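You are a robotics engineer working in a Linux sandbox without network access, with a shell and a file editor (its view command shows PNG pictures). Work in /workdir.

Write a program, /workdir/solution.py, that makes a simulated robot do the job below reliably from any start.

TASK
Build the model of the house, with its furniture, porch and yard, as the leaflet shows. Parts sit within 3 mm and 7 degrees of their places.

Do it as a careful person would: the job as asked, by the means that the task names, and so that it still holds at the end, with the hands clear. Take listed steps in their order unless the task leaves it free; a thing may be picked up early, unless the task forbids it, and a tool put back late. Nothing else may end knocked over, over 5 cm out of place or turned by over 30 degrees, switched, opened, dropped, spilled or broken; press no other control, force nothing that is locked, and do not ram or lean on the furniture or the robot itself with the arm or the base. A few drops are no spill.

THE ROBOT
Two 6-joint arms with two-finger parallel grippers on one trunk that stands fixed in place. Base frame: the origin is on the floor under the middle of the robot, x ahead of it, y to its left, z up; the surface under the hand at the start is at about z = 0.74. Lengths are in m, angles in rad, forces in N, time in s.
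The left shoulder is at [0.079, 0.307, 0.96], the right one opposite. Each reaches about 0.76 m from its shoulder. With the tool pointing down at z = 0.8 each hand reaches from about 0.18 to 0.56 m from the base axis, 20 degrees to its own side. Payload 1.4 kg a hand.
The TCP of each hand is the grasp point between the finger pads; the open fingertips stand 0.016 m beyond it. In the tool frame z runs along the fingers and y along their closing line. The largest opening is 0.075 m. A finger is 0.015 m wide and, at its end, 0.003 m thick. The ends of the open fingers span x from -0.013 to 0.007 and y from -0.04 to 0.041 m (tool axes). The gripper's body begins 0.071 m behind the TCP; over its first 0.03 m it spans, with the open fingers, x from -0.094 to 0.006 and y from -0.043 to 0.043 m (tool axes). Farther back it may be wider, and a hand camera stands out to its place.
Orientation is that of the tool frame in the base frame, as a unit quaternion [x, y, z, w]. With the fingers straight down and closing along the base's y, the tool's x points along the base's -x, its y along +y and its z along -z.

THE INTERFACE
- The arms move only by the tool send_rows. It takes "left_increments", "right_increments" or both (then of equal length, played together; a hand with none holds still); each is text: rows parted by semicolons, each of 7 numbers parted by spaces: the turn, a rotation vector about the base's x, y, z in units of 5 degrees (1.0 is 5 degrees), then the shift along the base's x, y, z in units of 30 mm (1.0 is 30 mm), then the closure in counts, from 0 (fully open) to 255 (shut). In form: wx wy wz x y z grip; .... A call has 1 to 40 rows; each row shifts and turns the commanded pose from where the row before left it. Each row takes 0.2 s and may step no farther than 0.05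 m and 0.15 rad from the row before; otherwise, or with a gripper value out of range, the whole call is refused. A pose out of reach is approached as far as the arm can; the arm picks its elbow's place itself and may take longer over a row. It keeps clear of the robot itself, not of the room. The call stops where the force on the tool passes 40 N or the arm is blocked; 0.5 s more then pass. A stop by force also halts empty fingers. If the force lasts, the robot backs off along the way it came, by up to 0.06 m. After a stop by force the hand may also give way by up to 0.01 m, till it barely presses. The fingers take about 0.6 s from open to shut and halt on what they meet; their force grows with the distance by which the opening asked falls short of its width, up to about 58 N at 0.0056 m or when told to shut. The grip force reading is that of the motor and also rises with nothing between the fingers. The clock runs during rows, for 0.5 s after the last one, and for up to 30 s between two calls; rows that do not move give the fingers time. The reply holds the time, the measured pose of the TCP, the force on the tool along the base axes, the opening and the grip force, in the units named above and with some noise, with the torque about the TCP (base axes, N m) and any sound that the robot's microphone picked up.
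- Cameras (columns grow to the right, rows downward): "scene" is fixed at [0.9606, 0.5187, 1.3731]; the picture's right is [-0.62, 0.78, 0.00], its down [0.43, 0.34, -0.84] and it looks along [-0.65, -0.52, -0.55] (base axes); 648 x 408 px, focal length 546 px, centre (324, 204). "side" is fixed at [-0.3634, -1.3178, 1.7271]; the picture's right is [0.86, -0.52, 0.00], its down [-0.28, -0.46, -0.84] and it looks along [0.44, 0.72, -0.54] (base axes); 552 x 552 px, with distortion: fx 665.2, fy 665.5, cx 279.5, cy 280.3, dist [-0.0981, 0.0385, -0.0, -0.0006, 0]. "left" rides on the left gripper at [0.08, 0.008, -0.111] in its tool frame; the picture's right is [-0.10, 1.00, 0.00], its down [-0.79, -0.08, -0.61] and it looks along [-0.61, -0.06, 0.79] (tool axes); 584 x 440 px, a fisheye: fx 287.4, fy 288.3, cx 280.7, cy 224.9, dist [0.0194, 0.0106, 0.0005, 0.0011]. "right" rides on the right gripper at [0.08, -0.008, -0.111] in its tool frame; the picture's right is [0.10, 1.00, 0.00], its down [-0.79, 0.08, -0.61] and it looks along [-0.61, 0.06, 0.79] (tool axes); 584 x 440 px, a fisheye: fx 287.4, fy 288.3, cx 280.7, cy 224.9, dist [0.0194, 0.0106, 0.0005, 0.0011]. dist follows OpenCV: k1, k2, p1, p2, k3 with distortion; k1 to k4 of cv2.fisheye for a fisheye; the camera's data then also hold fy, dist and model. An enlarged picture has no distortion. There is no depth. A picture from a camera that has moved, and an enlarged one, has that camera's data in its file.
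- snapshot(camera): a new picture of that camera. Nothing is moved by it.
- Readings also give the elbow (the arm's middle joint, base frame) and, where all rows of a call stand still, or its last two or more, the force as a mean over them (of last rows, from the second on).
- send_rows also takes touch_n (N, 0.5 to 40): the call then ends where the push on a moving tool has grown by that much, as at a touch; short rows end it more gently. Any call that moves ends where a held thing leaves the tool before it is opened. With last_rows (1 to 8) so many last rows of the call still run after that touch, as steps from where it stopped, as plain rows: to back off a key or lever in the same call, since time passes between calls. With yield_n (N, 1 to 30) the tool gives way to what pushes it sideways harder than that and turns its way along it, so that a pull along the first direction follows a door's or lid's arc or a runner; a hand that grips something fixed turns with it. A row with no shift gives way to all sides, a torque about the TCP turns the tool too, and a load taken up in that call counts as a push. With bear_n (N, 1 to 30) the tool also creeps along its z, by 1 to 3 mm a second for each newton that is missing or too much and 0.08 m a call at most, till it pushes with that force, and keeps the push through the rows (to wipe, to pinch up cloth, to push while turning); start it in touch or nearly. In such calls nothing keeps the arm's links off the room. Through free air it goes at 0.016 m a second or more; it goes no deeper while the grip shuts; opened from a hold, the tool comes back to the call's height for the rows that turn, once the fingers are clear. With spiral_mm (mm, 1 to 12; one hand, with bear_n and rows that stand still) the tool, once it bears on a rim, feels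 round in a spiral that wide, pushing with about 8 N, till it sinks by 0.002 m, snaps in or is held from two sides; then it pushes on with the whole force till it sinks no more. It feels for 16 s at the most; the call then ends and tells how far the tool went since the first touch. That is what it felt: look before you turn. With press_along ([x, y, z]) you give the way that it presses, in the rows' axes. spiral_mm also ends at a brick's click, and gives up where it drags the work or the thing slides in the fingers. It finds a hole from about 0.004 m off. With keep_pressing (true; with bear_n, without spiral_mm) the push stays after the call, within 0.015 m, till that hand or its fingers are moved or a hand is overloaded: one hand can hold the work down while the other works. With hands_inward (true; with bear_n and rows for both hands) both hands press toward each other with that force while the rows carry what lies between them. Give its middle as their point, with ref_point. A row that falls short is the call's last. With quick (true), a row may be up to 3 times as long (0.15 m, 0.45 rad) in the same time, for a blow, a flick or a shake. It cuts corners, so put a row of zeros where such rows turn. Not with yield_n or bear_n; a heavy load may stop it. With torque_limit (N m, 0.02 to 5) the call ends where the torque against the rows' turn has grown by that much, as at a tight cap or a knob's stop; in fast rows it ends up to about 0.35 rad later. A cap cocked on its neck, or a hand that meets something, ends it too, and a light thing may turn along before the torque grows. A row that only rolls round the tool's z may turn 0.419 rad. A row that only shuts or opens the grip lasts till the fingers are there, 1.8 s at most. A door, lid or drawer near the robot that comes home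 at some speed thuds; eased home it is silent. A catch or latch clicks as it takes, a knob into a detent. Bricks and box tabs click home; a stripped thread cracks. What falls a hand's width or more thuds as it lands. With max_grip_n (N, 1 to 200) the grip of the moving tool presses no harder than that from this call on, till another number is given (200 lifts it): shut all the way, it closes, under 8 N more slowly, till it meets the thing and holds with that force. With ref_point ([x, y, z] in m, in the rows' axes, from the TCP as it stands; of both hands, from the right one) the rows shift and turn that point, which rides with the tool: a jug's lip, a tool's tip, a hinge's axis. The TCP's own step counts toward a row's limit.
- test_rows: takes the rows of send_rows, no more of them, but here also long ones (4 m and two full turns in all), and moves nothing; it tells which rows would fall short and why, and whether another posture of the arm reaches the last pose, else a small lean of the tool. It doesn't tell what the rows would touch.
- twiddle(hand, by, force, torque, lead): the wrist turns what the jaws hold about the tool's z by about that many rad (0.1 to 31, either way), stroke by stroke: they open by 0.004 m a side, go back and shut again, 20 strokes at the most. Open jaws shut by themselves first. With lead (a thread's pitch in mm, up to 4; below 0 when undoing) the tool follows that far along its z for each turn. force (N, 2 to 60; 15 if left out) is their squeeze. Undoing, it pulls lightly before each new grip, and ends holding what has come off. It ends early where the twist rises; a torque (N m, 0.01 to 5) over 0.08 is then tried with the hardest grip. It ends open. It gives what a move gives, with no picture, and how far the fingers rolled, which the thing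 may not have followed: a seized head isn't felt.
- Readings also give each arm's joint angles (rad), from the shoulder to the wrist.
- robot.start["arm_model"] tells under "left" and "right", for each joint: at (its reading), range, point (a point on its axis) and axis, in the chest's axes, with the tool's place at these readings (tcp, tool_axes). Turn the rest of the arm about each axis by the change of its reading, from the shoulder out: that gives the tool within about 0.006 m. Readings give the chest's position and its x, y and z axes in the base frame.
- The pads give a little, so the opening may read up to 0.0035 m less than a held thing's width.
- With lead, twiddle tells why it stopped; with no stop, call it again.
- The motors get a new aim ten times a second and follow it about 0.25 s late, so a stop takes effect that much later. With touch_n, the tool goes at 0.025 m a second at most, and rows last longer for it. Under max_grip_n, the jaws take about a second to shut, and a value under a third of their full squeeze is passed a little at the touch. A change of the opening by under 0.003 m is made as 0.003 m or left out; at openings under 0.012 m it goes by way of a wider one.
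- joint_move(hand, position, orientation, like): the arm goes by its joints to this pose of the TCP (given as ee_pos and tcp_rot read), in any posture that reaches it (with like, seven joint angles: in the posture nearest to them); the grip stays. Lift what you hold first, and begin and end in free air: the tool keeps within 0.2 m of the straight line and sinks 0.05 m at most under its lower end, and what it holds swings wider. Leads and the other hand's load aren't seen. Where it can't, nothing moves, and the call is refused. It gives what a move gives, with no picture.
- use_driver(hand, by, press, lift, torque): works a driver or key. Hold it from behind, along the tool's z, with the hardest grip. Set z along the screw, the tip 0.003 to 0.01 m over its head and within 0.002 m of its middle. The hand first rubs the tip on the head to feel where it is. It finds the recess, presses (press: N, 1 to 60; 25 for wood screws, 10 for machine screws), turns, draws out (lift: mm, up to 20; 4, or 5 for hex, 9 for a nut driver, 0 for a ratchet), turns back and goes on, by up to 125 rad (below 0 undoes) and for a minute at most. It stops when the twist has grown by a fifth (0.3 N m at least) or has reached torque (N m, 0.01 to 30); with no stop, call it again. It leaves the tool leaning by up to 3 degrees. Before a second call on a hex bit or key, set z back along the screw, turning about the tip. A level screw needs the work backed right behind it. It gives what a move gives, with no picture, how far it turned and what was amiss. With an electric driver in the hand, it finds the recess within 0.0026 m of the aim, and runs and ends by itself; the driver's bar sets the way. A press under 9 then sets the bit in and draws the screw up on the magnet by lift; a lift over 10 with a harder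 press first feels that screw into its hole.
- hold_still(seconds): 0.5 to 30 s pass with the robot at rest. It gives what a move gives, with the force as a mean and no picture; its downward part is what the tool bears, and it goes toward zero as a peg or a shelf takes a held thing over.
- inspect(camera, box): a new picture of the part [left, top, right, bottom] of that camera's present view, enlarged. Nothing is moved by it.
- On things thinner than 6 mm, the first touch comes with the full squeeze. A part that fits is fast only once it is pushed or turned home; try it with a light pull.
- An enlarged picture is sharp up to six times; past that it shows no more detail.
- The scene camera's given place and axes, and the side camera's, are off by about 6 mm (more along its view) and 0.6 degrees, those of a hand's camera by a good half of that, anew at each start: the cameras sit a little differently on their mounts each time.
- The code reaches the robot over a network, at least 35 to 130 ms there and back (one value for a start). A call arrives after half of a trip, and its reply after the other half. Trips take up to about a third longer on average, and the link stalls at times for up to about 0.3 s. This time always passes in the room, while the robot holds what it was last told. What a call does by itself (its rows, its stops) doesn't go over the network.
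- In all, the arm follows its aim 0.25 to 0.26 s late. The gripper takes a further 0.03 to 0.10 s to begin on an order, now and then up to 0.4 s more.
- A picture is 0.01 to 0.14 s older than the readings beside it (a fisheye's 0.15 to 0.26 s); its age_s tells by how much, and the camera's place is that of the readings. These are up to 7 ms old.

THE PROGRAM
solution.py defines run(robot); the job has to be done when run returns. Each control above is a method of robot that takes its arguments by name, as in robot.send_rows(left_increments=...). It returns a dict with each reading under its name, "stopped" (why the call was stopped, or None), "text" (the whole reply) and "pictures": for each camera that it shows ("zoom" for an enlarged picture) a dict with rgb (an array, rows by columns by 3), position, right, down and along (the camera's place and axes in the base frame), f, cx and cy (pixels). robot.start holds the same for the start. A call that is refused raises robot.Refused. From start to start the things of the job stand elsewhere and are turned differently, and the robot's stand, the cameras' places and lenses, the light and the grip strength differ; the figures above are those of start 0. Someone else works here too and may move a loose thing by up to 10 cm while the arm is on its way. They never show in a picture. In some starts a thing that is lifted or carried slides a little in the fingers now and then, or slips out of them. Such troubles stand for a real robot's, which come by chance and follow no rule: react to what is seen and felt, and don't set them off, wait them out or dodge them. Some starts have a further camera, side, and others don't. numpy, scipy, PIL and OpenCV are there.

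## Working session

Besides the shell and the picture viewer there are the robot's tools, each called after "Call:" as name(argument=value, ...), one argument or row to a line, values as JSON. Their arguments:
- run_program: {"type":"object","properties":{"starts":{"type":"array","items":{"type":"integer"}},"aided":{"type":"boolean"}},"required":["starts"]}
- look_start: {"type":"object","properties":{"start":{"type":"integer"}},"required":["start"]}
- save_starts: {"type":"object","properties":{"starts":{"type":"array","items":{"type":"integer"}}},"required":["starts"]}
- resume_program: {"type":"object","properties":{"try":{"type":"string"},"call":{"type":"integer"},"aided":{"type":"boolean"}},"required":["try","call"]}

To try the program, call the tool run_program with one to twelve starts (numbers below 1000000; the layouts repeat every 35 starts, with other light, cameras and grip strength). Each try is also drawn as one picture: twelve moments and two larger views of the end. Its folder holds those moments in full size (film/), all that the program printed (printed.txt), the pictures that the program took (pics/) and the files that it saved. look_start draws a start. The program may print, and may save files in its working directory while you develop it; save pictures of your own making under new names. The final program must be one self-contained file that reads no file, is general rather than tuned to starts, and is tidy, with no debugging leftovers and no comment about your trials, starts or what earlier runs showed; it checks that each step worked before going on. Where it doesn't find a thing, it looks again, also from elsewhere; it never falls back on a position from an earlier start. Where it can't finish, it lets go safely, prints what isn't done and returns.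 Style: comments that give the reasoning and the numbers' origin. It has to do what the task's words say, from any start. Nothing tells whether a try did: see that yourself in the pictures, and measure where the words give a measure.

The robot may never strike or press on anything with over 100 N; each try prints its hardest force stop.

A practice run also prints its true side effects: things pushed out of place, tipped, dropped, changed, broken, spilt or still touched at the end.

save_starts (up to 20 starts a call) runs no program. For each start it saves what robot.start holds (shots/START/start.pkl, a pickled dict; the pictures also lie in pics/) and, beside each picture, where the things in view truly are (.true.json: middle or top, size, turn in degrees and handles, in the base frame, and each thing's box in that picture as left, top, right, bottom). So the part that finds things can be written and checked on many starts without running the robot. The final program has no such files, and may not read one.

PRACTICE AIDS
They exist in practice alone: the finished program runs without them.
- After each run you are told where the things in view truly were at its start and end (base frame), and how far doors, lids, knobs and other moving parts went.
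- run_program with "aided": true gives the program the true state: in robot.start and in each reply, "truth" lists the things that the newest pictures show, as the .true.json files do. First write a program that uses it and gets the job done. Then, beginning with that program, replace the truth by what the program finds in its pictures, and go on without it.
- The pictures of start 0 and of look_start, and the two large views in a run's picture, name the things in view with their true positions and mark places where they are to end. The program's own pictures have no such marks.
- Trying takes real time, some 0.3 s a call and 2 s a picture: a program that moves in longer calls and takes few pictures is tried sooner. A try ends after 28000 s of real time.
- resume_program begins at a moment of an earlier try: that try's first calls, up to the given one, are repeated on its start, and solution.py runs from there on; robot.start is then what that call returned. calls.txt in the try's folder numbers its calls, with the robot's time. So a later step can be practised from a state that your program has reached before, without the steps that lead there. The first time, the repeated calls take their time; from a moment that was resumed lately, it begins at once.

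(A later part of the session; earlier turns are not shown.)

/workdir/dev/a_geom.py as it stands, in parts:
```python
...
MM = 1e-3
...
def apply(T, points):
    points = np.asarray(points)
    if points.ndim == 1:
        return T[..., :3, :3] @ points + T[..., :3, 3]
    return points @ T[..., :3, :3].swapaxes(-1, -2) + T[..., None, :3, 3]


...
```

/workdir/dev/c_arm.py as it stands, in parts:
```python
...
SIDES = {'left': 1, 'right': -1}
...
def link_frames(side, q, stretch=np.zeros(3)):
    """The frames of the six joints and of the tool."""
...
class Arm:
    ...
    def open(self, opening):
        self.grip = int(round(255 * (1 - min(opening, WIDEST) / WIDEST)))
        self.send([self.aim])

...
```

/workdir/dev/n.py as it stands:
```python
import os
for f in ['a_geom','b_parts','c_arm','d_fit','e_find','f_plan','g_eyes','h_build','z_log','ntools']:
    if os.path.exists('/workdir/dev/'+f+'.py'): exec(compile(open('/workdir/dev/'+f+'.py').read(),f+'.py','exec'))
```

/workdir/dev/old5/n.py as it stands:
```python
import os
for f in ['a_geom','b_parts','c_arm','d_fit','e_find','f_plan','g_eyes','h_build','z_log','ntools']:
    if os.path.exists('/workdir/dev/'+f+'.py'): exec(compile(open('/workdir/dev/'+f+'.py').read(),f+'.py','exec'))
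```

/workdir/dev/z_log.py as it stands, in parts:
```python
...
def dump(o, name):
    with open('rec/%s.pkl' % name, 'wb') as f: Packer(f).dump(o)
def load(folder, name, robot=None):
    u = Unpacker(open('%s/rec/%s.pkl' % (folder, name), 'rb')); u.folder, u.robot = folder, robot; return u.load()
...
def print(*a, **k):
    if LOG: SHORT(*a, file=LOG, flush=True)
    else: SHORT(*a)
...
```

```bash
cd /workdir/dev; cat b_parts.py
```

```text
# ----------------------------------------------------------------------------------------------
# The kit. All sizes were measured in enlarged pictures. A part's origin lies in the plane on
# which it comes to sit; its peg is below that. The front of the house is toward -y.
# ----------------------------------------------------------------------------------------------

PEG = 7.5         # mm; every peg, tab and plinth is about this long
MAT = 9           # mm; the mat's thickness
LAWN = 22         # mm; the base's thickness
TABLE_TOP = 0.74  # from the task's text; the arms are calibrated to the kit, so it needn't be exact


def peg(x, y, colour='tan', top=0, depth=PEG):
    """Pegs and holes both have 1 mm chamfers, so a peg finds its hole from 2 mm off."""
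    return Solid(rectangle(x, y, top) + rectangle(x, y, 1 - depth) + rectangle(x - 2, y - 2, -depth), colour)


def storey_lines(z, y):
    """A storey's beige floor and the rims of its four wall slots."""
    return [line for s in (-1, 1) for size, centre in (((116.6, 8.5), (0, y + 52 * s)), ((8.5, 63), (72 * s, y)))
            for line in outline(rectangle(*size, z, centre))]


def base_shape():
    lines = storey_lines(0, 28)
    for x, y, centre in ((154.4, 114.4, (0, 28)), (46.6, 20.6, (-28, 40)), (24.6, 46.6, (32, 28)),
                         (12.5, 12.5, (-19, -52)), (12.5, 12.5, (19, -52)), (14.3, 7.3, (88, -70))):
        lines += outline(rectangle(x, y, 0, centre))
    for centre in ((-101, -66), (108, 62)):
        lines += outline(circle(10, 0, centre, 8))
    for s in (-1, 1):
        lines += outline([(32.1 * s, -29, 0), (32.1 * s, -68.2, 0), (11 * s, -68.2, 0), (11 * s, -100, 0)], Z, False)
    return Shape([box(260, 200, (-LAWN, 0), 'green')], lines,
                 [((-131, -101, -23), (131, 101, -1), None), ((-77, -29, -1), (77, 85, 1), 'beige'),
                  ((-32, -100, -1), (32, -29, 1), None)])


def wall_shape(long, colour, windows, door):
    """windows are the panes' (middle, width, sill), each in a frame of 2 mm; door is the width of a doorway."""
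    openings = [(x - w / 2 - rim, x + w / 2 + rim, sill - rim, 49.7 + rim) for x, w, sill in windows for rim in (0, 1.9)]
    openings += [(-door / 2, door / 2, 2, 48)] * (door > 0)
    lines = [line for a, b, low, high in openings for s in (-1, 1)
             for line in outline([(a, 3 * s, low), (b, 3 * s, low), (b, 3 * s, high), (a, 3 * s, high)], Y * s)]
    patches = [((a - 1, -4, low - 1), (b + 1, 4, high + 1), None) for a, b, low, high in openings]
    return Shape([box(150 if long else 96, 6, (0, 62), colour), peg(114 if long else 60, 6)], lines, patches)


def roof_shape():
    slabs = [Solid([(x, s * y, z) for x in (-86.2, 86.2) for y, z in ((0, 41.1), (1.6, 43.6), (64.3, 0.3), (65.9, 2.8))], 'slate')
             for s in (-1, 1)]
    return Shape(slabs + [Solid(rectangle(154.4, 128.6, 0) + [(-77.2, 0, 41), (77.2, 0, 41)], 'blue'),
                          box(23.8, 23.8, (25, 72.2), 'chimney'),
                          Solid(rectangle(136, 96, 0) + rectangle(131, 91, -PEG), 'tan')],
                 outline(circle(11.8, 72.2, n=8)))


def tray_shape():
    """The mat with the two wall racks and the strip for the small parts, which are fixed on it."""
    holders = [box((x - a / 2, x + a / 2), (y - b / 2, y + b / 2), (0, 12), 'tan')
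               for x, y, a, b in ((-62.5, 250, 165, 140), (110, 252.5, 84, 165), (10, -390, 300, 31))]
    return Shape([box((-175, 185), 900, (-MAT, 0), 'grey')] + holders)


class Kind:
    """A sort of part.

    turns: how many ways round it fits its seat. depth: how far (mm) it sinks into it.
    holds: (point to pinch, closing axis, width, cost); a hold nearer the middle costs less.
    """
    PINCH = 9 * MM  # the fingers pinch this far beyond the TCP

    def __init__(self, name, shape, turns, holds, depth=PEG, stands=True):
        self.name, self.shape, self.holds, self.depth, self.stands = name, shape, holds, depth * MM, stands
        self.turns = at(yaw=np.arange(turns) * 360 / turns)
        self.drop = (3.5 if stands else 1.5) * MM  # from how far above its seat it falls into it safely

    def grasps(self):
        """The tool's poses in the part's frame that keep the hand clear of it; their widths and costs."""
        poses, widths, costs = [], [], []
        for point, axis, width, cost in self.holds:
            for closing in (axis, -axis):
                along = -Z if abs(axis[2]) < 0.5 else Y
                R = np.c_[np.cross(closing, along), closing, along] @ about(1, np.arange(0, 360, 10) * DEG)
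                tools = pose(R, np.multiply(point, MM) - self.PINCH * R[:, :, 2])
                body = [Body(self.shape, np.eye(4))]
                wide = gaps(apply(tools, hand_points(width * MM + 12 * MM)), HAND_RADII, body).min(1)
                shut = gaps(apply(tools, hand_points(width * MM + 2 * MM)), 0, body).min(1)
                tools = tools[(wide > 0) & (shut > 0)]
                poses, widths, costs = poses + list(tools), widths + [width * MM] * len(tools), costs + [cost] * len(tools)
        return np.array(poses), np.array(widths), np.array(costs)

    def rests(self):
        """The ways it can stand or lie on a level top, the upright one first."""
        hull = ConvexHull(self.shape.corners)
        centre = np.average([s.corners.mean(0) for s in self.shape.solids], 0,
                            [ConvexHull(s.corners).volume for s in self.shape.solids])
        normals = [-Z]
        for plane in hull.equations:
            foot = centre - plane[:3] * (plane[:3] @ centre + plane[3] + 0.02 * MM)
            balanced = (hull.equations[:, :3] @ foot + hull.equations[:, 3]).max() < 0
            if balanced and all(angle(self.turns[:, :3, :3] @ plane[:3], n).min() > 12 * DEG for n in normals):
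                normals.append(plane[:3])
        rotations = [Rotation.align_vectors([-Z], [n])[0].as_matrix() for n in normals]
        return [pose(R, -(R @ self.shape.middle) * (1, 1, 0) - Z * (self.shape.corners @ R[2]).min()) for R in rotations]


def wall_kind(name, long, colour, windows, door=0):
    end = 75 if long else 48
    holds = [((x, 0, 46), Y, 6, x / 50) for x in np.arange(0, end - 15, 14 if long else 13)] + [((0, 0, 54), Y, 6, 1)]
    # For a wall that lies flat: across its height, at an end where there is no tab.
    holds += [((end - 9, y, 31), Z, 62, 3) for y in (-2.5, 2.5)]
    return Kind(name, wall_shape(long, colour, windows, door), 2, holds, stands=False)


SOFA = Kind('sofa', Shape([peg(44, 18, 'sofa'), box(49.6, 24, (0, 10.7), 'sofa'), box(49.6, (5, 12), (10.7, 21.5), 'sofa'),
                           box((-24.8, -19.8), (-12, 5), (10.7, 15.6), 'sofa'), box((19.8, 24.8), (-12, 5), (10.7, 15.6), 'sofa')]),
            1, [((0, 0, 9), Y, 24, 0.3), ((0, 1, 9.5), X, 49.6, 0), ((0, 7, 12), X, 49.6, 1), ((0, -5, 6), X, 49.6, 1)])
TABLE = Kind('table', Shape([peg(22, 44), box(24, 46, (0, 2), 'rug'), box(25.6, 49.4, (13, 21.7), 'brown'),
                             box(18, (-18, -14), (2, 13), 'brown'), box(18, (14, 18), (2, 13), 'brown')]),
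             2, [((0, 0, 18), X, 25.6, 0), ((0, 0, 18), Y, 49.4, 0.3), ((6, 0, 17), Y, 49.4, 1)])
BED = Kind('bed', Shape([peg(24, 42), box(27.6, (-23.8, 21), (0, 11.6), 'yellow'), box(27.6, (21, 24.5), (0, 21.3), 'brown'),
                         box(18, (10, 19), (11.6, 15), 'white')]),
           1, [((0, 0, 9), X, 27.6, 0), ((0, 0.3, 9), Y, 48.3, 0.3), ((-7, 0.3, 7), Y, 48.3, 1), ((7, 0.3, 7), Y, 48.3, 1)])
DOOR_WALL = wall_kind('doorway wall', True, 'brick', ((-48, 22, 20), (48, 22, 20)), 20)
LONG_BRICK = wall_kind('long brick wall', True, 'brick', ((-52, 16, 20), (0, 40, 3.7), (52, 16, 20)))
SHORT_BRICK = wall_kind('short brick wall', False, 'brick', ((-22, 18, 20), (22, 18, 20)))
LONG_BLUE = wall_kind('long blue wall', True, 'blue', ((-48, 18, 20), (0, 18, 20), (48, 18, 20)))
SHORT_BLUE = wall_kind('short blue wall', False, 'blue', ((0, 24, 20),))
COLUMN = Kind('column', Shape([Solid(rectangle(8, 8, 56) + rectangle(10, 10, 55) + rectangle(10, 10, -7) + rectangle(8, 8, -8), 'white')]),
              4, [((0, 0, 36), X, 10, 0), ((0, 0, 46), X, 10, 0.3), ((0, 0, 4), X, 10, 2)], 8, False)
PORCH = Kind('porch roof', Shape([box(58, 30, (0, 13), 'white'), Solid(rectangle(58, 30, 13) + [(0, -15, 25), (0, 15, 25)], 'grey')],
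                                 [line for x in (-19, 19) for line in outline(rectangle(13, 13, 0, (x, 0)), -Z)]),
             2, [((0, 0, 11), Y, 30, 0), ((0, 0, 9.5), X, 58, 0.7), ((0, 7, 7), X, 58, 1.5)], 7)
SIGN = Kind('sign', Shape([peg(12, 5, 'white', 16, 8), box(36, 5.4, (16, 40), 'red')]),
            2, [((0, 0, 28), Y, 5.4, 0), ((0, 0, 30), X, 36, 1), ((0, 1.5, 28), X, 36, 2), ((0, 0, 0), X, 12, 2)], 8, False)
TREE = Kind('tree', Shape([lathe(((6, -8), (8, -7), (8, 12)), 'trunk', n=12),
                           lathe(((14, 12), (26, 16), (25, 36), (18, 50), (4, 58)), 'leaf')]),
            16, [((0, 0, 28), X, 25.5, 0), ((0, 0, 1), X, 8, 2)], 8, False)
POT = Kind('chimney pot', Shape([lathe(((8, -PEG), (10, -6.5), (10, 0)), 'orange', n=12), lathe(((15, 0), (14, 16)), 'orange'),
                                 lathe(((16, 16), (16, 19.2)), 'orange')]),
           16, [((0, 0, 11), X, 15.5, 0)], stands=False)
FLOOR = Kind('upper floor', Shape([box(158, 118, (0, 11), 'white'), box(21.8, 31.8, (11, 60.8), 'white'),
                                   Solid(rectangle(136, 96, 0) + rectangle(131, 91, -PEG), 'tan')],
                                  storey_lines(11, 0) + outline(rectangle(136, 96, 11)) + outline(rectangle(26.5, 44.4, 11, (42, 0))),
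                                  [((-68, -48, 10), (68, 48, 12), 'beige'), ((28, -23, 10), (56, 23, 12), None)]),
             1, [((0, 0, 42), X, 21.8, 0), ((0, 0, 42), Y, 31.6, 0)])
ROOF = Kind('roof', roof_shape(), 2, [((0, 0, 59), X, 24, 0), ((0, 0, 59), Y, 24, 0)])
BASE = Kind('lawn base', base_shape(), 1, [])
TRAY = Kind('mat', tray_shape(), 1, [])

# The leaflet's steps: the part, what it is put on, and where on that. A long wall's -y points out of the house.
STEPS = ((SOFA, BASE, at(-28, 40)), (TABLE, BASE, at(32, 28)),
         (DOOR_WALL, BASE, at(0, -24)), (LONG_BRICK, BASE, at(0, 80, 0, 180)),
         (SHORT_BRICK, BASE, at(72, 28, 0, 90)), (SHORT_BRICK, BASE, at(-72, 28, 0, -90)),
         (COLUMN, BASE, at(-19, -52)), (COLUMN, BASE, at(19, -52)), (PORCH, BASE, at(0, -52, 49.6)),
         (SIGN, BASE, at(88, -70)), (TREE, BASE, at(-101, -66)), (TREE, BASE, at(108, 62)),
         (FLOOR, BASE, at(0, 28, 62)), (BED, FLOOR, at(42, 0, 11)),
         (LONG_BLUE, FLOOR, at(0, -52, 11)), (LONG_BLUE, FLOOR, at(0, 52, 11, 180)),
         (SHORT_BLUE, FLOOR, at(72, 0, 11, 90)), (SHORT_BLUE, FLOOR, at(-72, 0, 11, -90)),
         (ROOF, FLOOR, at(0, 0, 73)), (POT, ROOF, at(0, 0, 72.2)))

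# A short wall goes down between the long ones before its tab comes to the slot. It has only 1 mm
# of room at each end there, so the long ones are set toward the outer sides of their slots.
GATES = dict.fromkeys((SHORT_BRICK, SHORT_BLUE), (62 * MM, PEG * MM))
BIAS = dict.fromkeys((DOOR_WALL, LONG_BRICK, LONG_BLUE), at(y=-0.6))

# The holders on the mat: the kinds that fit each, and where they stand in it.
SLOTS = ([((DOOR_WALL, LONG_BRICK, LONG_BLUE), at(x, 250, 12, 90)) for x in (-130, -85, -40, 5)]
         + [((SHORT_BRICK, SHORT_BLUE), at(110, y, 12)) for y in (185, 230, 275, 320)]
         + [((kind,), at(x, -390, 12, 90)) for kind, x in
            ((SIGN, -125.5), (COLUMN, -70), (TREE, -15), (POT, 35), (TREE, 85), (COLUMN, 140))])

# Before its walls are told apart, the mat is fitted with a plain wall in each rack's slot.
LOADED_TRAY = Shape(TRAY.shape.solids + [Solid(apply(T, kinds[0].shape.solids[0].corners) / MM) for kinds, T in SLOTS[:8]])

# The leaflet is an A3 sheet with five panels in each of three rows; it leans back beyond the mat's far edge.
SHEET = Shape([box((0, 1), 420, (0, 297), 'white')],
              [line for y in np.linspace(-200, 200, 6) for line in outline([(0, y, 8), (0, y, 269)], -X, False)]
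              + [line for z in np.linspace(8, 269, 4) for line in outline([(0, -200, z), (0, 200, z)], -X, False)])
SHEET_LEAN = pose(about(1, 30 * DEG))


def leaflet_shape(spare):
    """The sheet and its stand, with this much room to spare at each end."""
    return Shape([Solid([(x, y, z) for y in (-210 - spare, 210 + spare) for x, z in ((-12, 0), (145, 272), (250, 272), (250, 0))])])
```

```bash
cd /workdir/dev; cat > l3.py <<'E'
from n import *
import pickle,glob,sys
def q_of(r,h): return np.delete(r[h+'_joint angles'],2)
Q=[];S=[];names=[]
for d in sorted(sum((glob.glob('/workdir/runs/%s*'%r) for r in sys.argv[1:]),[])):
    try: moves,sends=pickle.load(open(d+'/rec/moves.pkl','rb'))
    except Exception as e: continue
    for c,(name,k,r) in enumerate(moves,1):
        if name=='send_rows':
            Q.append([np.r_[q_of(r,h),r[h+'_opening']] for h in SIDES]); S.append('meet the other' in r['text']); names.append('%s %d'%(d.split('/')[-1],c))
pickle.dump((np.array(Q),np.array(S),names),open('l3.pkl','wb'))
print(len(Q),sum(S))
E
python3 l3.py 028 029 032 033 034 035 036 037
cat > l4.py <<'E'
from n import *
Q,S,names=pickle.load(open('l3.pkl','rb'))
F=[link_frames(s,Q[:,i,:6]) for i,s in enumerate((1,-1))]
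def pts(F):
    t=F[-1]
    return dict(sh=F[1][:,:3,3],el=F[2][:,:3,3],wp=F[3][:,:3,3],wr=F[4][:,:3,3],tcp=t[:,:3,3],ax=apply(t,np.array([[-.044,0,0]]))[:,0],cam=apply(t,np.array([[.08,0,-.111]]))[:,0],rail=apply(t,np.array([[-.044,0,-.075]]))[:,0])
P=[pts(f) for f in F]
segs=[('el','wp'),('wp','wr'),('wr','tcp'),('wr','ax'),('cam','cam'),('rail','rail'),('wp','wp'),('tcp','tcp'),('wr','wr')]
u=np.linspace(0,1,9)[:,None]
def sd(a,b,c,d):
    A=a[:,None]+(b-a)[:,None]*u; B=c[:,None]+(d-c)[:,None]*u
    return np.linalg.norm(A[:,:,None]-B[:,None],axis=-1).min((1,2))
print([names[i][4:] for i in np.flatnonzero(S)])
for i,s in enumerate(segs):
    for t in segs[i:]:
        D=np.minimum(sd(P[0][s[0]],P[0][s[1]],P[1][t[0]],P[1][t[1]]),sd(P[1][s[0]],P[1][s[1]],P[0][t[0]],P[0][t[1]]))/MM
        lo=np.sort(D[~S])
        print('%-14s %-14s'%('-'.join(s),'-'.join(t)),'free min %4.0f %4.0f %4.0f |'%(lo[0],lo[30],lo[200]),*('%4.0f'%v for v in D[S]))
E
python3 l4.py
```

```text
43333 15
['start51 204', 'start60 139', 'start62 508', 'start32 162', 'start71 162', 'start106 189', 'start116 188', 'start200 378', 'start211 161', 'start211 182', 'start211 206', 'start217 926', 'start217 934', 'start217 936', 'start217 938']
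el-wp          el-wp          free min  164  195  219 |  179  231  217  222  228  223  165  164  225  225  226  231  223  222  222
el-wp          wp-wr          free min  138  180  190 |  146  227  217  222  223  216  138  150  222  220  222  221  221  220  220
el-wp          wr-tcp         free min  113  125  146 |  146  212  216  176  205  193  138  151  207  205  206  195  214  213  213
el-wp          wr-ax          free min  102  116  127 |  146  186  190  150  176  163  134  149  179  177  178  162  188  188  188
el-wp          cam-cam        free min  129  138  165 |  227  311  292  268  307  297  252  222  303  305  305  294  280  280  280
el-wp          rail-rail      free min  131  144  150 |  166  191  194  166  183  171  147  160  185  182  183  172  191  190  190
el-wp          wp-wp          free min  164  195  219 |  179  231  217  222  228  223  165  164  225  225  226  231  223  222  222
el-wp          tcp-tcp        free min  113  125  147 |  229  228  236  180  221  207  221  194  224  221  223  206  236  235  235
el-wp          wr-wr          free min  138  181  190 |  146  229  229  222  225  217  138  151  225  223  224  222  225  224  224
wp-wr          wp-wr          free min  138  194  211 |  146  227  222  222  220  215  138  229  219  218  219  220  214  213  213
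wp-wr          wr-tcp         free min  105  120  133 |  146  179  175  141  162  152  138  155  165  163  164  160  174  173  173
wp-wr          wr-ax          free min   86  101  108 |  146  143  135  117  122  112  126  154  125  123  123  118  137  136  136
wp-wr          cam-cam        free min  117  178  199 |  225  285  267  254  270  265  250  226  266  267  268  256  251  250  250
wp-wr          rail-rail      free min  127  144  152 |  153  171  160  161  153  148  127  181  154  153  153  153  155  154  154
wp-wr          wp-wp          free min  138  194  212 |  146  227  223  222  223  216  138  229  222  220  222  221  221  220  220
wp-wr          tcp-tcp        free min  105  120  133 |  190  180  178  141  164  153  182  155  167  165  165  161  180  180  180
wp-wr          wr-wr          free min  138  194  211 |  146  228  222  222  220  215  138  229  219  218  219  220  214  213  213
wr-tcp         wr-tcp         free min   20   90  120 |  160  155  128  140  122  119  147  128  122  123  123  126  129  128  128
wr-tcp         wr-ax          free min   36   89   97 |  153  124   99  117   94   91  126  121   93   95   94   96   97   96   96
wr-tcp         cam-cam        free min   66   88  105 |  226  204  185  242  172  162  245  193  171  170  172  159  187  186  186
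wr-tcp         rail-rail      free min   90  121  127 |  153  152  131  140  123  120  127  121  124  125  124  130  132  131  131
wr-tcp         wp-wp          free min  118  128  150 |  146  212  216  176  205  193  138  192  207  205  206  195  214  213  213
wr-tcp         tcp-tcp        free min   20   90  120 |  181  155  128  140  122  119  172  128  122  123  123  126  129  128  128
wr-tcp         wr-wr          free min  105  123  134 |  160  179  175  141  162  152  147  155  165  163  164  160  174  173  173
wr-ax          wr-ax          free min   57   93   98 |  152  125  100  114   96   95  119  128   96   98   96  101   96   95   95
wr-ax          cam-cam        free min   45   69   81 |  226  165  150  214  141  133  209  168  140  139  141  132  156  155  155
wr-ax          rail-rail      free min   89   96  100 |  152  127   99  131   97   99  120  128   97   99   97  105   96   95   95
wr-ax          wp-wp          free min  102  116  129 |  146  186  190  150  176  163  134  192  179  177  178  162  188  188  188
wr-ax          tcp-tcp        free min   36   95  107 |  164  152  126  133  122  121  163  121  123  124  123  131  123  122  122
wr-ax          wr-wr          free min   86  102  109 |  153  143  135  117  122  112  126  154  125  123  123  118  137  136  136
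cam-cam        cam-cam        free min   96  168  210 |  305  328  302  374  293  285  349  314  292  292  293  275  290  289  289
cam-cam        rail-rail      free min  104  129  140 |  240  211  194  269  192  187  232  221  189  190  191  180  187  186  186
cam-cam        wp-wp          free min  141  185  207 |  230  311  292  268  310  297  252  230  307  309  309  294  280  280  280
cam-cam        tcp-tcp        free min   66   88  105 |  276  204  185  242  172  162  247  193  171  170  172  159  187  186  186
cam-cam        wr-wr          free min  117  189  208 |  226  285  267  254  270  265  252  228  266  267  268  256  251  250  250
rail-rail      rail-rail      free min  149  154  159 |  172  188  162  202  164  167  149  186  161  164  163  173  156  155  155
rail-rail      wp-wp          free min  133  147  155 |  166  191  194  166  183  171  147  195  185  182  183  172  191  190  190
rail-rail      tcp-tcp        free min   90  121  127 |  164  152  131  140  123  120  163  121  124  125  124  130  132  131  131
rail-rail      wr-wr          free min  127  150  155 |  153  171  160  164  153  148  127  181  154  153  153  153  155  154  154
wp-wp          wp-wp          free min  165  219  235 |  179  231  224  243  228  223  165  251  225  225  226  231  223  222  222
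wp-wp          tcp-tcp        free min  118  128  150 |  229  228  236  180  221  207  221  197  224  221  223  206  236  235  235
wp-wp          wr-wr          free min  138  194  212 |  146  229  229  222  225  217  138  229  225  223  224  222  225  224  224
tcp-tcp        tcp-tcp        free min   20   90  123 |  213  175  137  207  137  141  205  152  135  138  137  146  137  136  136
tcp-tcp        wr-wr          free min  105  123  134 |  190  180  178  141  164  153  182  155  167  165  165  161  180  180  180
wr-wr          wr-wr          free min  159  213  223 |  174  234  223  242  222  220  161  242  220  220  220  224  214  213  213
```

```bash
cd /workdir/dev; mkdir -p old15; cp [a-h]_*.py old15/; cat ed.py; cat g_eyes.py
```

```text
def sub(f,a,b,n=1):
    s=open(f).read(); assert s.count(a)>=1,(f,a); assert n==0 or s.count(a)==1,(f,a,s.count(a)); open(f,'w').write(s.replace(a,b))
def between(f,a,b,new):
    s=open(f).read(); i=s.index(a); j=s.index(b,i+1) if b else len(s); open(f,'w').write(s[:i]+new+s[j:])


# ----------------------------------------------------------------------------------------------
# The scene: what is known of the room, and the looking that keeps it up to date. Its frame is
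# the robot's, except that it is tied to the lawn base, to which the arms are calibrated.
# ----------------------------------------------------------------------------------------------

TOP = Body(Shape([box(3000, 3000, (700, TABLE_TOP / MM))]), np.eye(4))
MAT_TOP, LAWN_TOP = TABLE_TOP + MAT * MM, TABLE_TOP + (MAT + LAWN) * MM
# Until the kit has been looked over, the hands keep above all of it and short of the leaflet.
UNSEEN_KIT = Body(Shape([box(3000, 3000, (700, 865))]), np.eye(4))
UNSEEN_LEAFLET = Body(Shape([box((530, 900), 3000, (700, 1100))]), np.eye(4))
WORKSPACE = np.array([(0.16, -0.62), (0.7, 0.56)])  # the part of the table that the hands can reach
# How far things may be off when a picture is fitted: what lies flat, what is seated, what is loose.
FLAT, SEATED, LOOSE = spread((0.02, 0.02, 0.1), (0.3, 0.3, 0.05)), spread(0.3, 0.3), spread(1.5, 1.5)


def level(T, z):
    return at(T[0, 3] / MM, T[1, 3] / MM, z / MM, np.arctan2(T[1, 0], T[0, 0]) / DEG)


class Scene:
    def __init__(self, robot):
        self.robot, self.lenses = robot, robot.start['pictures']
        self.arms = left, right = Arm(robot, 'left'), Arm(robot, 'right')
        left.other, right.other = right, left
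        self.forget()

    def forget(self):
        """All parts exist from the start, though it isn't known where."""
        for arm in self.arms:
            arm.forget()
        self.tray, self.base = Part(TRAY), Part(BASE)
        self.parts, self.seats = [self.base] + [Part(kind) for kind, _, _ in STEPS], []
        for kind, under, T in STEPS:
            self.seats.append(Seat(kind, T, next(part for part in self.parts if part.kind is under), GATES.get(kind),
                                   next((seat for seat in self.seats if seat.kind is under), None)))
        self.doubts, self.leaflet, self.unseen = {}, UNSEEN_LEAFLET, [UNSEEN_KIT]
        self.overview = None  # the fixed camera's last whole view

    @property
    def things(self):
        """All whose place is known. What sits on a lost part has gone with it."""
        return [thing for thing in (TOP, self.tray, *self.parts) if not any(body.lost for body in thing.lineage())]

    @property
    def missing(self):
        return sorted((part for part in self.parts if part.lost), key=lambda part: -part.shape.radius)

    @property
    def doubtful(self):
        """The things that didn't show where they should, or may have been pushed."""
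        return [thing for thing in self.things if thing in self.doubts]

    def riders(self, part):
        """The part and all that sits on it."""
        return [rider for rider in self.parts if part in rider.lineage() and (rider is part or not rider.lost)]

    def whole(self, part):
        """The part and all that sits on it as one kind, to be searched for."""
        pieces = [(inv(part.T) @ rider.T, rider.shape) for rider in self.riders(part) if rider is not part]
        if not pieces:
            return part.kind
        solids = [Solid(apply(T, solid.corners) / MM, solid.colour) for T, shape in pieces for solid in shape.solids]
        lines = [np.r_[apply(T, line[:2]), line[2:] @ T[:3, :3].T]
                 for T, shape in [(np.eye(4), part.shape), *pieces] for line in shape.edges[shape.painted]]
        return Kind(part.kind.name, Shape(part.shape.solids + solids, lines, part.shape.patches), 1, [])

    def sitter(self, seat):
        return next((part for part in self.things if part.parent is seat.parent and part.kind is seat.kind and seat.holds(part)), None)

    def place(self, part, T):
        """Take note of where a part stands: in a seat, or loose."""
        if part is self.base and not self.tray.lost:
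            T = self.tray.T @ level(inv(self.tray.T) @ T, LAWN * MM)
        part.attach(None, T)
        part.attach(next((seat.parent for seat in self.seats if seat.kind is part.kind and seat.parent in self.things and seat.holds(part)), None))
        part.lost = False
        for rider in self.riders(part):
            self.doubts.pop(rider, None)

    def obstacles(self, *but):
        bodies = [thing for thing in self.things if thing not in but] + [self.leaflet, *self.unseen]
        if self.base.placed and (self.base.lost or self.base in self.doubts):
            # The house may stand anywhere within 10 cm of where it stood.
            top = max(rider.corners[:, 2].max() for rider in self.riders(self.base))
            bodies.append(Body(Shape([box(460, 400, (700, top / MM))]), level(self.base.T, 0)))
        return bodies

    def own_bodies(self):
        """The robot as it stands at this moment."""
        return TRUNK + [Body(body.shape, body.local, body.parent) for arm in self.arms for body in (*arm.links, arm.hand)]

    def go(self, arm, goal):
        """Go to these joint angles through free air."""
        for q in route(arm, goal, self.obstacles(arm.load) + arm.other.bodies()):
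            arm.trail.append(arm.q)
            arm.follow([q])
        arm.free_lag = arm.lag

    def park(self, arm):
        if not arm.parked:
            self.go(arm, PARKED)

    def travel(self, arm, goal):
        """As go, but the other arm makes way if it has to."""
        ahead = np.linspace(arm.q, goal, 12)[1:]
        if not (arm.other.load or arm.other.parked):
            if arm.clearance(ahead, WIDEST, arm.other.bodies(), arm.cargo).min() > MARGIN:
                with contextlib.suppress(NoWay):
                    return self.go(arm, goal)
            self.park(arm.other)
        return self.go(arm, goal)

    def face(self, arms, target, eyes, subject=None, others=(), bearing=CLEAR_VIEW):
        """Turn the camera of one of these arms to target, from another side than these eyes. That arm, or None.

        subject is a body that should show well. others are in the way besides the things.
        """
        choices = []
        for arm in arms:
            obstacles = self.obstacles(arm.load) + list(others) + (arm.other.bodies() if arm.other.load else [])
            q = viewpoints(arm, target, (0.24, 0.3, 0.37), obstacles, bearing)
            if len(q):
                cameras = arm.cameras(q)
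                sight = unit(target - cameras[:, :3, 3])
                novelty = np.min([np.full(len(q), 1.2)] + [angle(sight, unit(target - eye[:3, 3])) + 0.3 * angle(cameras[:, :3, 0], eye[:3, 0])
                                                           for eye in eyes], 0)
                # From 35 degrees off the vertical, tops and sides show about equally well.
                worth = (novelty - (angle(sight, -Z) - 35 * DEG) ** 2 - 0.1 * length((q - arm.q) * LEVERS)
                         - length(target - cameras[:, :3, 3]) - 2 * bool(arm.load))
                # The robot's platform must not stand between, nor close beside the line of sight.
                lines = target - sight[:, None] * np.linspace(0.03, 0.24, 8)[:, None]
                worth -= 3 * (gaps(lines, 0, TRUNK).min(1) < 0.015)
                best = np.argsort(-worth)
                best = best[np.unique(np.round(cameras[best, :3, 3] / 0.03), axis=0, return_index=True)[1]]
                choices += [(worth[i], arm, q[i], cameras[i, :3, 3]) for i in best]
        choices = sorted(choices, key=lambda choice: -choice[0])[:60]
        if subject:
            # What the last view tells least is how far along it, across the table, a thing is.
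            blind = unit((target - eyes[-1][:3, 3]) * (1, 1, 0.2)) if eyes else Z
            screens = [thing for thing in self.things if getattr(thing, 'kind', None) is not subject.kind or not subject.near(thing)]
            screens += TRUNK + [body for body in others if not isinstance(body, Keepout)]
            choices.sort(key=lambda choice: -0.5 * choice[0] - np.log(1 + telling(choice[3], subject, screens, blind)))
        for _, arm, q, _ in choices[:3]:
            try:
                self.travel(arm, q)
                return arm
            except NoWay:
                continue
        return None

    def pictures(self, arms, points=None, border=0.03):
        """New views from these hands, enlarged to the points and a border round them if that shows more."""
        replies = []
        for arm in arms:
            arm.update()
            frame = None if points is None else View(self.lenses[arm.name], arm.camera).frame(points, border)
            replies.append(self.robot.inspect(camera=arm.name, box=frame) if frame else self.robot.snapshot(camera=arm.name))
        return [View(*reply['pictures'].values(), arm.camera, self.own_bodies()) for arm, reply in zip(arms, replies)]

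    def steady(self, view):
        """The prior of a camera that was fitted to the base before, and has not moved."""
        return view.camera.local, spread(0.4, 2, view.eye - self.base.middle)

    def overlook(self, points):
        """An enlarged view of these points from the fixed camera; none if that can't be fitted to what stands there."""
        frame = self.overview.frame(points, 0.04)
        reply = self.robot.inspect(camera='scene', box=frame) if frame else self.robot.snapshot(camera='scene')
        view = View(*reply['pictures'].values(), Body(FAR_FIELD, self.overview.camera.local), [*self.own_bodies(), self.leaflet])
        standing = [thing for thing in self.things[1:] if not any(thing is arm.load for arm in self.arms)]
        if self.locate(view, standing, self.steady(view), 6 * MM) < SHOWN:
            return []
        self.overview.camera = view.camera
        return [view]

    def refit(self, views, part, doubt):
        """Fit a part that may be this far off to views whose cameras are known. Its support."""
        things = self.things
        for view in views:
            view.claim([thing for thing in things[1:] if thing is not part], things)
        return best_fit([(view, part) for view in views], things, part, doubt) if views else UNTOLD

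    def face_about(self, views, part):
        """Turn a part that has a front round, if it shows better so; says whether. What is alike both ways cancels out."""
        if len(part.kind.turns) > 1 or part is self.base or len(self.riders(part)) > 1:
            return False
        T, results = part.local, []
        for part.local in (T, T @ at(yaw=180)):
            matches = fit([(view, part) for view in views], self.things, {part: (part.local, LOOSE)}, 2 * MM)[0]
            results.append((sum(m.support() - UNTOLD * m.count for m in matches), part.local))
        turned = results[1][0] > results[0][0] + 3
        part.local = results[1][1] if turned else T
        return turned

    def locate(self, view, bodies, prior, reach):
        """Fit a camera to known bodies; their support. If that is poor, it may be off by more than its prior has it."""
        camera, things, pairs = view.camera, self.things, [(view, body) for body in bodies]
        view.claim([], [])
        matches = fit(pairs, things, {camera: prior}, reach)[0]
        T, plain = camera.local, support(matches)
        if matches and plain < PLAIN:
            camera.local = prior[0]
            shown = best_fit([(view, m.body) for m in matches], things, camera, prior[1] + spread(0.2, 1.2))
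            if shown > max(plain + 0.04, SHOWN):
                return shown
            camera.local = T
        return plain

    def measure(self, views, subject=None, doubt=None, keep=(), reach=3 * MM):
        """Fit the hands' cameras, a subject and all else that shows to new views. Says whether the subject showed.

        The arms learn from it. Bystanders may give a little, but only those in keep stay so; if they
        don't show where they should, they are noted as doubtful.
        """
        arms, things = [arm for arm in self.arms if any(view.camera is arm.camera for view in views)], self.things
        bystanders = [thing for thing in things[1:] if thing is not subject and self.doubts.keys().isdisjoint(thing.lineage())]
        priors = {thing: (thing.local, FLAT if thing in (self.tray, self.base) else SEATED if thing.seated else LOOSE) for thing in bystanders}
        priors |= {view.camera: self.steady(view) for view in views} | {arm.camera: arm.calibration.predict()[:2] for arm in arms}
        # First the cameras, so that it is known which edges are the bystanders'.
        for view in views:
            self.locate(view, bystanders, priors[view.camera], reach)
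        matches, covariances = fit(list(itertools.product(views, bystanders)), things, priors, 2.5 * MM)
        if subject:
            priors[subject] = subject.local, doubt
            self.refit(views, subject, doubt)
            matches, covariances = fit([(m.view, m.body) for m in matches] + [(view, subject) for view in views], things, priors, 1.5 * MM)
        shown = not subject or support(matches, subject) > subject.bar
        self.doubts |= {thing: support(matches, thing) for thing in bystanders if thing is not self.tray and support(matches, thing) < thing.alarm}
        sound = shown and not (self.base in bystanders and self.base in self.doubts)
        for body, (local, _) in priors.items():
            if not (shown if body is subject else sound) or (body in bystanders and body not in (self.tray, self.base, *keep)):
                body.local = local
        for arm in arms if sound else ():
            arm.calibration.learn(arm.camera.local, covariances[arm.camera])
        return shown

    def look_over(self, places, views, part=None):
        """Add a view of each of these places to views; enlarged, if it is for the sake of a part."""
        for place in places:
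            arm = self.face(self.arms, place, [view.camera.T for view in views[-3:]], part)
            if arm:
                views += self.pictures([arm], part.corners if part else None, 0.06)
                self.measure(views[-1:], reach=6 * MM)
        return views

    # ---- The first look round ----

    def search_base(self, view, seeds=None):
        """The base's score and pose as one view has it, with the camera up to some degrees off."""
        search = Search([view], [TOP])
        if seeds is None:
            seeds = search.seeds(BASE, BASE.rests[:1], grid(BASE.shape, (0.2, -0.3), (0.6, 0.2)) + Z * MAT * MM)
        return search.best(BASE.shape, seeds, six((2, 2, 3), 8), 8 * MM)

    def set_base(self, rough):
        """The fixed camera knows its place better than a raw hand does: if it agrees, it sets the frame."""
        score, T = self.search_base(self.overview)
        agrees = score > FOUND and np.all(np.abs(difference(T, rough)) < six(12, 70))
        self.place(self.base, level(T if agrees else rough, LAWN_TOP))
        if agrees:
            self.overview.camera.local = self.base.T @ inv(T) @ self.overview.camera.local

    def sees_base(self, views, reach):
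        """Measure while the base is all that is known, and so fixes the frame. Says whether it showed."""
        T, self.base.alarm = self.base.T, SHOWN
        self.measure(views, reach=reach)
        self.base.local, self.base.alarm = T, GONE
        return self.doubts.pop(self.base, None) is None

    def calibrate(self, arm):
        """Views of the base from all round, until five have taught the arm where it truly is."""
        eyes, good = [], []
        while len(good) < 5:
            known = not self.base.lost
            if len(eyes) > 11 or not self.face([arm], self.base.middle if known else np.array([0.37, -0.06, LAWN_TOP]), eyes):
                raise Trouble(f'the {arm.name} hand cannot see the lawn base')
            view, = self.pictures([arm])
            camera, doubt, _ = arm.calibration.predict()
            eyes.append(camera)
            score, T = self.search_base(view, camera @ inv(scattered(camera, 2 * doubt, 2500)) @ self.base.T if good else None)
            if score > FOUND:
                if not known:
                    self.set_base(T)
                view.camera.local = self.base.T @ inv(T) @ camera
                if self.sees_base([view], 2.5 * MM):
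                    good.append(view)
        return good

    def measure_fingers(self, arm):
        """The camera's mount is off by up to a centimetre; its own fingers, narrow and wide, tell how."""
        given, eyes, results = arm.hand.local, [], []
        doubt = spread(0.4, (3, 3, 6))
        # The dark fingers show best against the lawn.
        while len(eyes) < 4 and self.face([arm], self.base.middle, eyes, bearing=BEHIND_FINGERS):
            eyes.append(arm.camera.T)
            camera, hand, pairs = Body(FIELD, np.eye(4)), Body(Shape(finger_solids(14, 7)), given), []
            for opening in (0.014, WIDEST):
                arm.open(opening)
                fingers = Shape(finger_solids(arm.opening / MM, 7))
                view, = self.pictures([arm], apply(arm.hand.T, fingers.corners[fingers.corners[:, 2] > -0.03]), 0.015)
                view.camera, view.blockers = camera, [Body(RAIL, np.eye(4), hand)]
                pairs.append((view, Body(fingers, np.eye(4), hand)))
            results.append((best_fit(pairs, [], hand, doubt), hand.local))
            if results[-1][0] > 0.9 * PLAIN:
                break
        arm.hand.local = max(results + [(1.1 * GONE, given)], key=lambda result: result[0])[1]

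    def find_tray(self, views):
        """The mat lies lengthwise before the robot, under the base."""
        search = Search(views, self.things)
        seeds = pose(p=self.base.T[:3, 3] - Z * LAWN * MM) @ lattice(np.arange(-90, 91, 9), np.arange(-120, 121, 9), np.arange(-15, 16, 1.5))
        scatter = six((0.01, 0.01, 0.8), (5, 5, 0.1))
        _, T = search.best(LOADED_TRAY, seeds, scatter, 6 * MM)
        # Its many parallel edges leave false fits a few millimetres beside the true one.
        beside = T @ at((0, 5, -5, 0, 0), (0, 0, 0, 5, -5))
        score, T = search.polish(LOADED_TRAY, beside, np.diag(scatter ** 2), 3 * MM)
        if score < FOUND / 2:
            raise Trouble('the mat is not to be seen')
        self.tray.local, self.tray.shape, self.tray.lost = T, LOADED_TRAY, False
        self.leaflet = Body(leaflet_shape(110), at(205, 0, -MAT), self.tray)

    def find_leaflet(self, views):
        """If it can't be made out, the hands go on keeping off all the room where it might stand."""
        seeds = self.leaflet.T @ lattice(np.arange(-15, 50, 10), np.arange(-150, 151, 10), np.arange(-10, 11, 2)) @ SHEET_LEAN
        score, T = Search(views, self.things).best(SHEET, seeds, six((0.01, 0.5, 1), (6, 6, 1)), 7 * MM)
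        if score > FOUND:
            self.leaflet = Body(leaflet_shape(10), level(T, TABLE_TOP))

    def tour(self, views):
        """Views of both ends of the mat and of the table beyond them."""
        for side in (-1, 1):
            places = np.array([(-60, 250, 30), (110, 250, 30), (-60, 400, 0), (90, 400, 0), (200, 400, 0)]) * (1, side, 1) * MM
            self.look_over(apply(self.tray.T, places), views)
        return views

    def check_holders(self, views):
        """Tell which of the missing parts stand in the holders."""
        missing, search = self.missing, Search(views, self.things)
        worth = np.zeros((len(SLOTS), len(missing)))
        for row, (kinds, local) in zip(worth, SLOTS):
            for kind in kinds:
                part = Part(kind, local, self.tray)
                # The score knows the colours; the support has every window's edge.
                row[[kind is other.kind for other in missing]] = (search.score(kind.shape, part.T[None], 1.2 * MM)[0] + support(
                    [Matches(view, part, self.things, 1.5 * MM) for view in views], part))
        for i, j in zip(*linear_sum_assignment(-worth)):
            if worth[i, j] > SHOWN + FOUND / 2:
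                self.place(missing[j], self.tray.T @ SLOTS[i][1])

    def survey(self):
        picture = self.robot.snapshot(camera='scene')['pictures']['scene']
        self.overview, views = View(picture, Body(FAR_FIELD, camera_pose(picture)), self.own_bodies()), []
        for arm in self.arms:
            self.park(arm.other)
            views += self.calibrate(arm)
            self.measure_fingers(arm)
        # Both arms have learnt from the same base only if the first still finds it in its place.
        if not (self.face(self.arms[:1], self.base.middle, []) and self.sees_base(self.pictures(self.arms[:1]), 5 * MM)):
            raise Trouble('the lawn base was moved')
        self.find_tray(views)
        self.tour(views)
        # The first views were taken with the arms still poorly known; fit all of them once more, together.
        priors = {view.camera: (view.camera.local, spread(0.3, 2.5)) for view in views} | {self.tray: (self.tray.local, 25 * FLAT)}
        fit(list(itertools.product(views, (self.base, self.tray))), self.things, priors, 3 * MM)
        self.find_leaflet(views)
        self.check_holders(views)
        self.tray.shape = TRAY.shape
        self.believe(self.find_missing(views, self.missing, WORKSPACE, MAT_TOP + 4 * MM))
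        self.unseen = []

    # ---- Finding parts ----

    def confirm(self, part):
        """Some close looks at where a part is thought to be, to measure it afresh. Says whether it is there."""
        views, before = self.look_over([part.middle] * (3 if part.seated else 2), [], part), part.T
        others = [thing for thing in self.things if part not in thing.lineage()]
        score, T = Search(views, others).near(self.whole(part), before, not part.seated and part is not self.base) if views else (0, before)
        there, part.score = score > LIKELY, score
        if part.seated and not part.lost:
            # In the house a part may be hidden or in deep shade. So it stays unless its edges are missing, or show better elsewhere.
            stays, local = self.refit(views, part, part.play), part.local
            part.attach(part.parent, T)
            if not there or self.refit(views, part, SEATED) < stays + 0.08:
                part.local, there = local, stays > GONE + 0.04
            T = part.T
        part.lost = not there
        if there:
            if part in self.doubts and length(apply(T, part.shape.corners) - apply(before, part.shape.corners)).max() < 2 * MM:
                part.alarm = min(part.alarm, self.doubts[part] - 0.03)  # a false alarm: this part just shows poorly
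            self.place(part, T)
            if self.face_about(views, part):
                self.place(part, part.T)
            part.searches = 0
        return there

    def find_missing(self, views, parts, area, highest=np.inf):
        """Search these views for some missing parts, between two corners of the table and no higher than this.

        Upright comes before lying, and the likeliest places first. Each find is to get a closer look. One that
        stays faint may be a mere likeness, so the search goes on; those are returned as (score, part, pose).
        """
        search, hunches = Search(views, self.things), []
        upright, lying = slice(1), slice(1, None)
        for rests, some in (*itertools.product((upright, lying), (slice(700), slice(700, 3500))), (upright, slice(3500, 8000))):
            guesses = {}
            for part in [part for part in parts if part.lost and (rests is upright or part is not self.base)]:
                kind = self.whole(part)
                places = grid(kind.shape, *area)
                places = places[(search.ground(places) < highest) & (gaps(places + Z * 0.02, 0, [self.leaflet]) > 0)]
                places = search.likely(kind.shape, places)[some]
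                score, T = search.find(kind, kind.rests[rests], places) if len(places) else (0, None)
                if score < FOUND or np.any((T[:2, 3] < WORKSPACE[0]) | (T[:2, 3] > WORKSPACE[1])):
                    continue
                if score > SURE and not part.placed:
                    self.place(part, T)
                    self.doubts[part] = 1
                    search.add(part)
                else:
                    guesses[score] = part, T
            for _, (part, T) in sorted(guesses.items(), reverse=True):
                was = part.parent, part.local, True
                part.attach(None, T)
                there = search.sound(part.shape, T[None])[0] > 0.5 and self.confirm(part)
                if there and part.score > SURE:
                    for rider in self.riders(part):
                        search.add(rider)
                else:
                    hunches += [(part.score, part, part.T)] * bool(there)
                    part.parent, part.local, part.lost = was
        return hunches

    def believe(self, hunches):
        """A part that shows plainly nowhere is taken to be where it showed best."""
        for score, part, T in sorted(hunches, key=lambda hunch: -hunch[0]):
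            if part.lost and Search([], self.things).sound(part.shape, T[None])[0] > 0.5:
                self.place(part, T)
                part.score = score

    def find_wreck(self, views):
        """A damaged house is found nowhere as a whole. If the lawn's own edges still show, each part on it is doubted by itself."""
        self.place(self.base, self.base.T)
        self.doubts |= dict.fromkeys(self.riders(self.base)[1:], 1)
        self.base.lost = self.refit(views, self.base, FLAT) < SHOWN

    def seek(self):
        """Look for the missing parts round where they were last, then all over the table."""
        self.unseen, hunches = [UNSEEN_KIT], []
        try:
            for arm in self.arms:
                self.park(arm)
            for part in self.missing:
                part.searches += 1
                if part.placed and part.lost:
                    middle = np.r_[part.middle[:2], MAT_TOP].clip((*WORKSPACE[0], 0), (*WORKSPACE[1], 1))
                    # Things are moved by up to 10 cm, and bounce about as far.
                    views = self.look_over(middle + np.array([(1, 1, 0), (-1, -1, 0), (1, -1, 0), (-1, 1, 0)]) * 0.04, [])
                    hunches += self.find_missing(views, [part], middle[:2] + np.array([[-0.14], [0.14]]))
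            if self.missing:
                views = self.tour(self.look_over(apply(self.tray.T, np.array([(0, -100, 0), (0, 100, 0)] * 2) * MM), []))
                hunches += self.find_missing(views, self.missing, WORKSPACE)
                if self.base.lost:
                    self.find_wreck(views)
        finally:
            self.unseen = []
        self.believe(hunches)
        for part in self.missing:
            if part.seated:  # it is nowhere else, so it is still in its seat and only shows poorly
                self.place(part, part.T)
                part.alarm = 0

    def inspect(self):
        """Look the house over from all round. What doesn't show where it should, or shows better elsewhere, is doubted."""
        house = self.riders(self.base)[1:]
        views = self.look_over([np.mean([part.middle for part in house], 0)] * 5, [])
        for part in house if self.base not in self.doubts else ():
            local, best = part.local, self.refit(views, part, part.play)
            part.local = local
            plain = support(fit([(view, part) for view in views], self.things, {part: (local, SEATED)}, 1.2 * MM)[0])
            if plain < SHOWN:
                part.local = local
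            if plain < part.alarm + 0.04 or best > max(plain + 0.07, SHOWN):
                self.doubts[part] = 1
```

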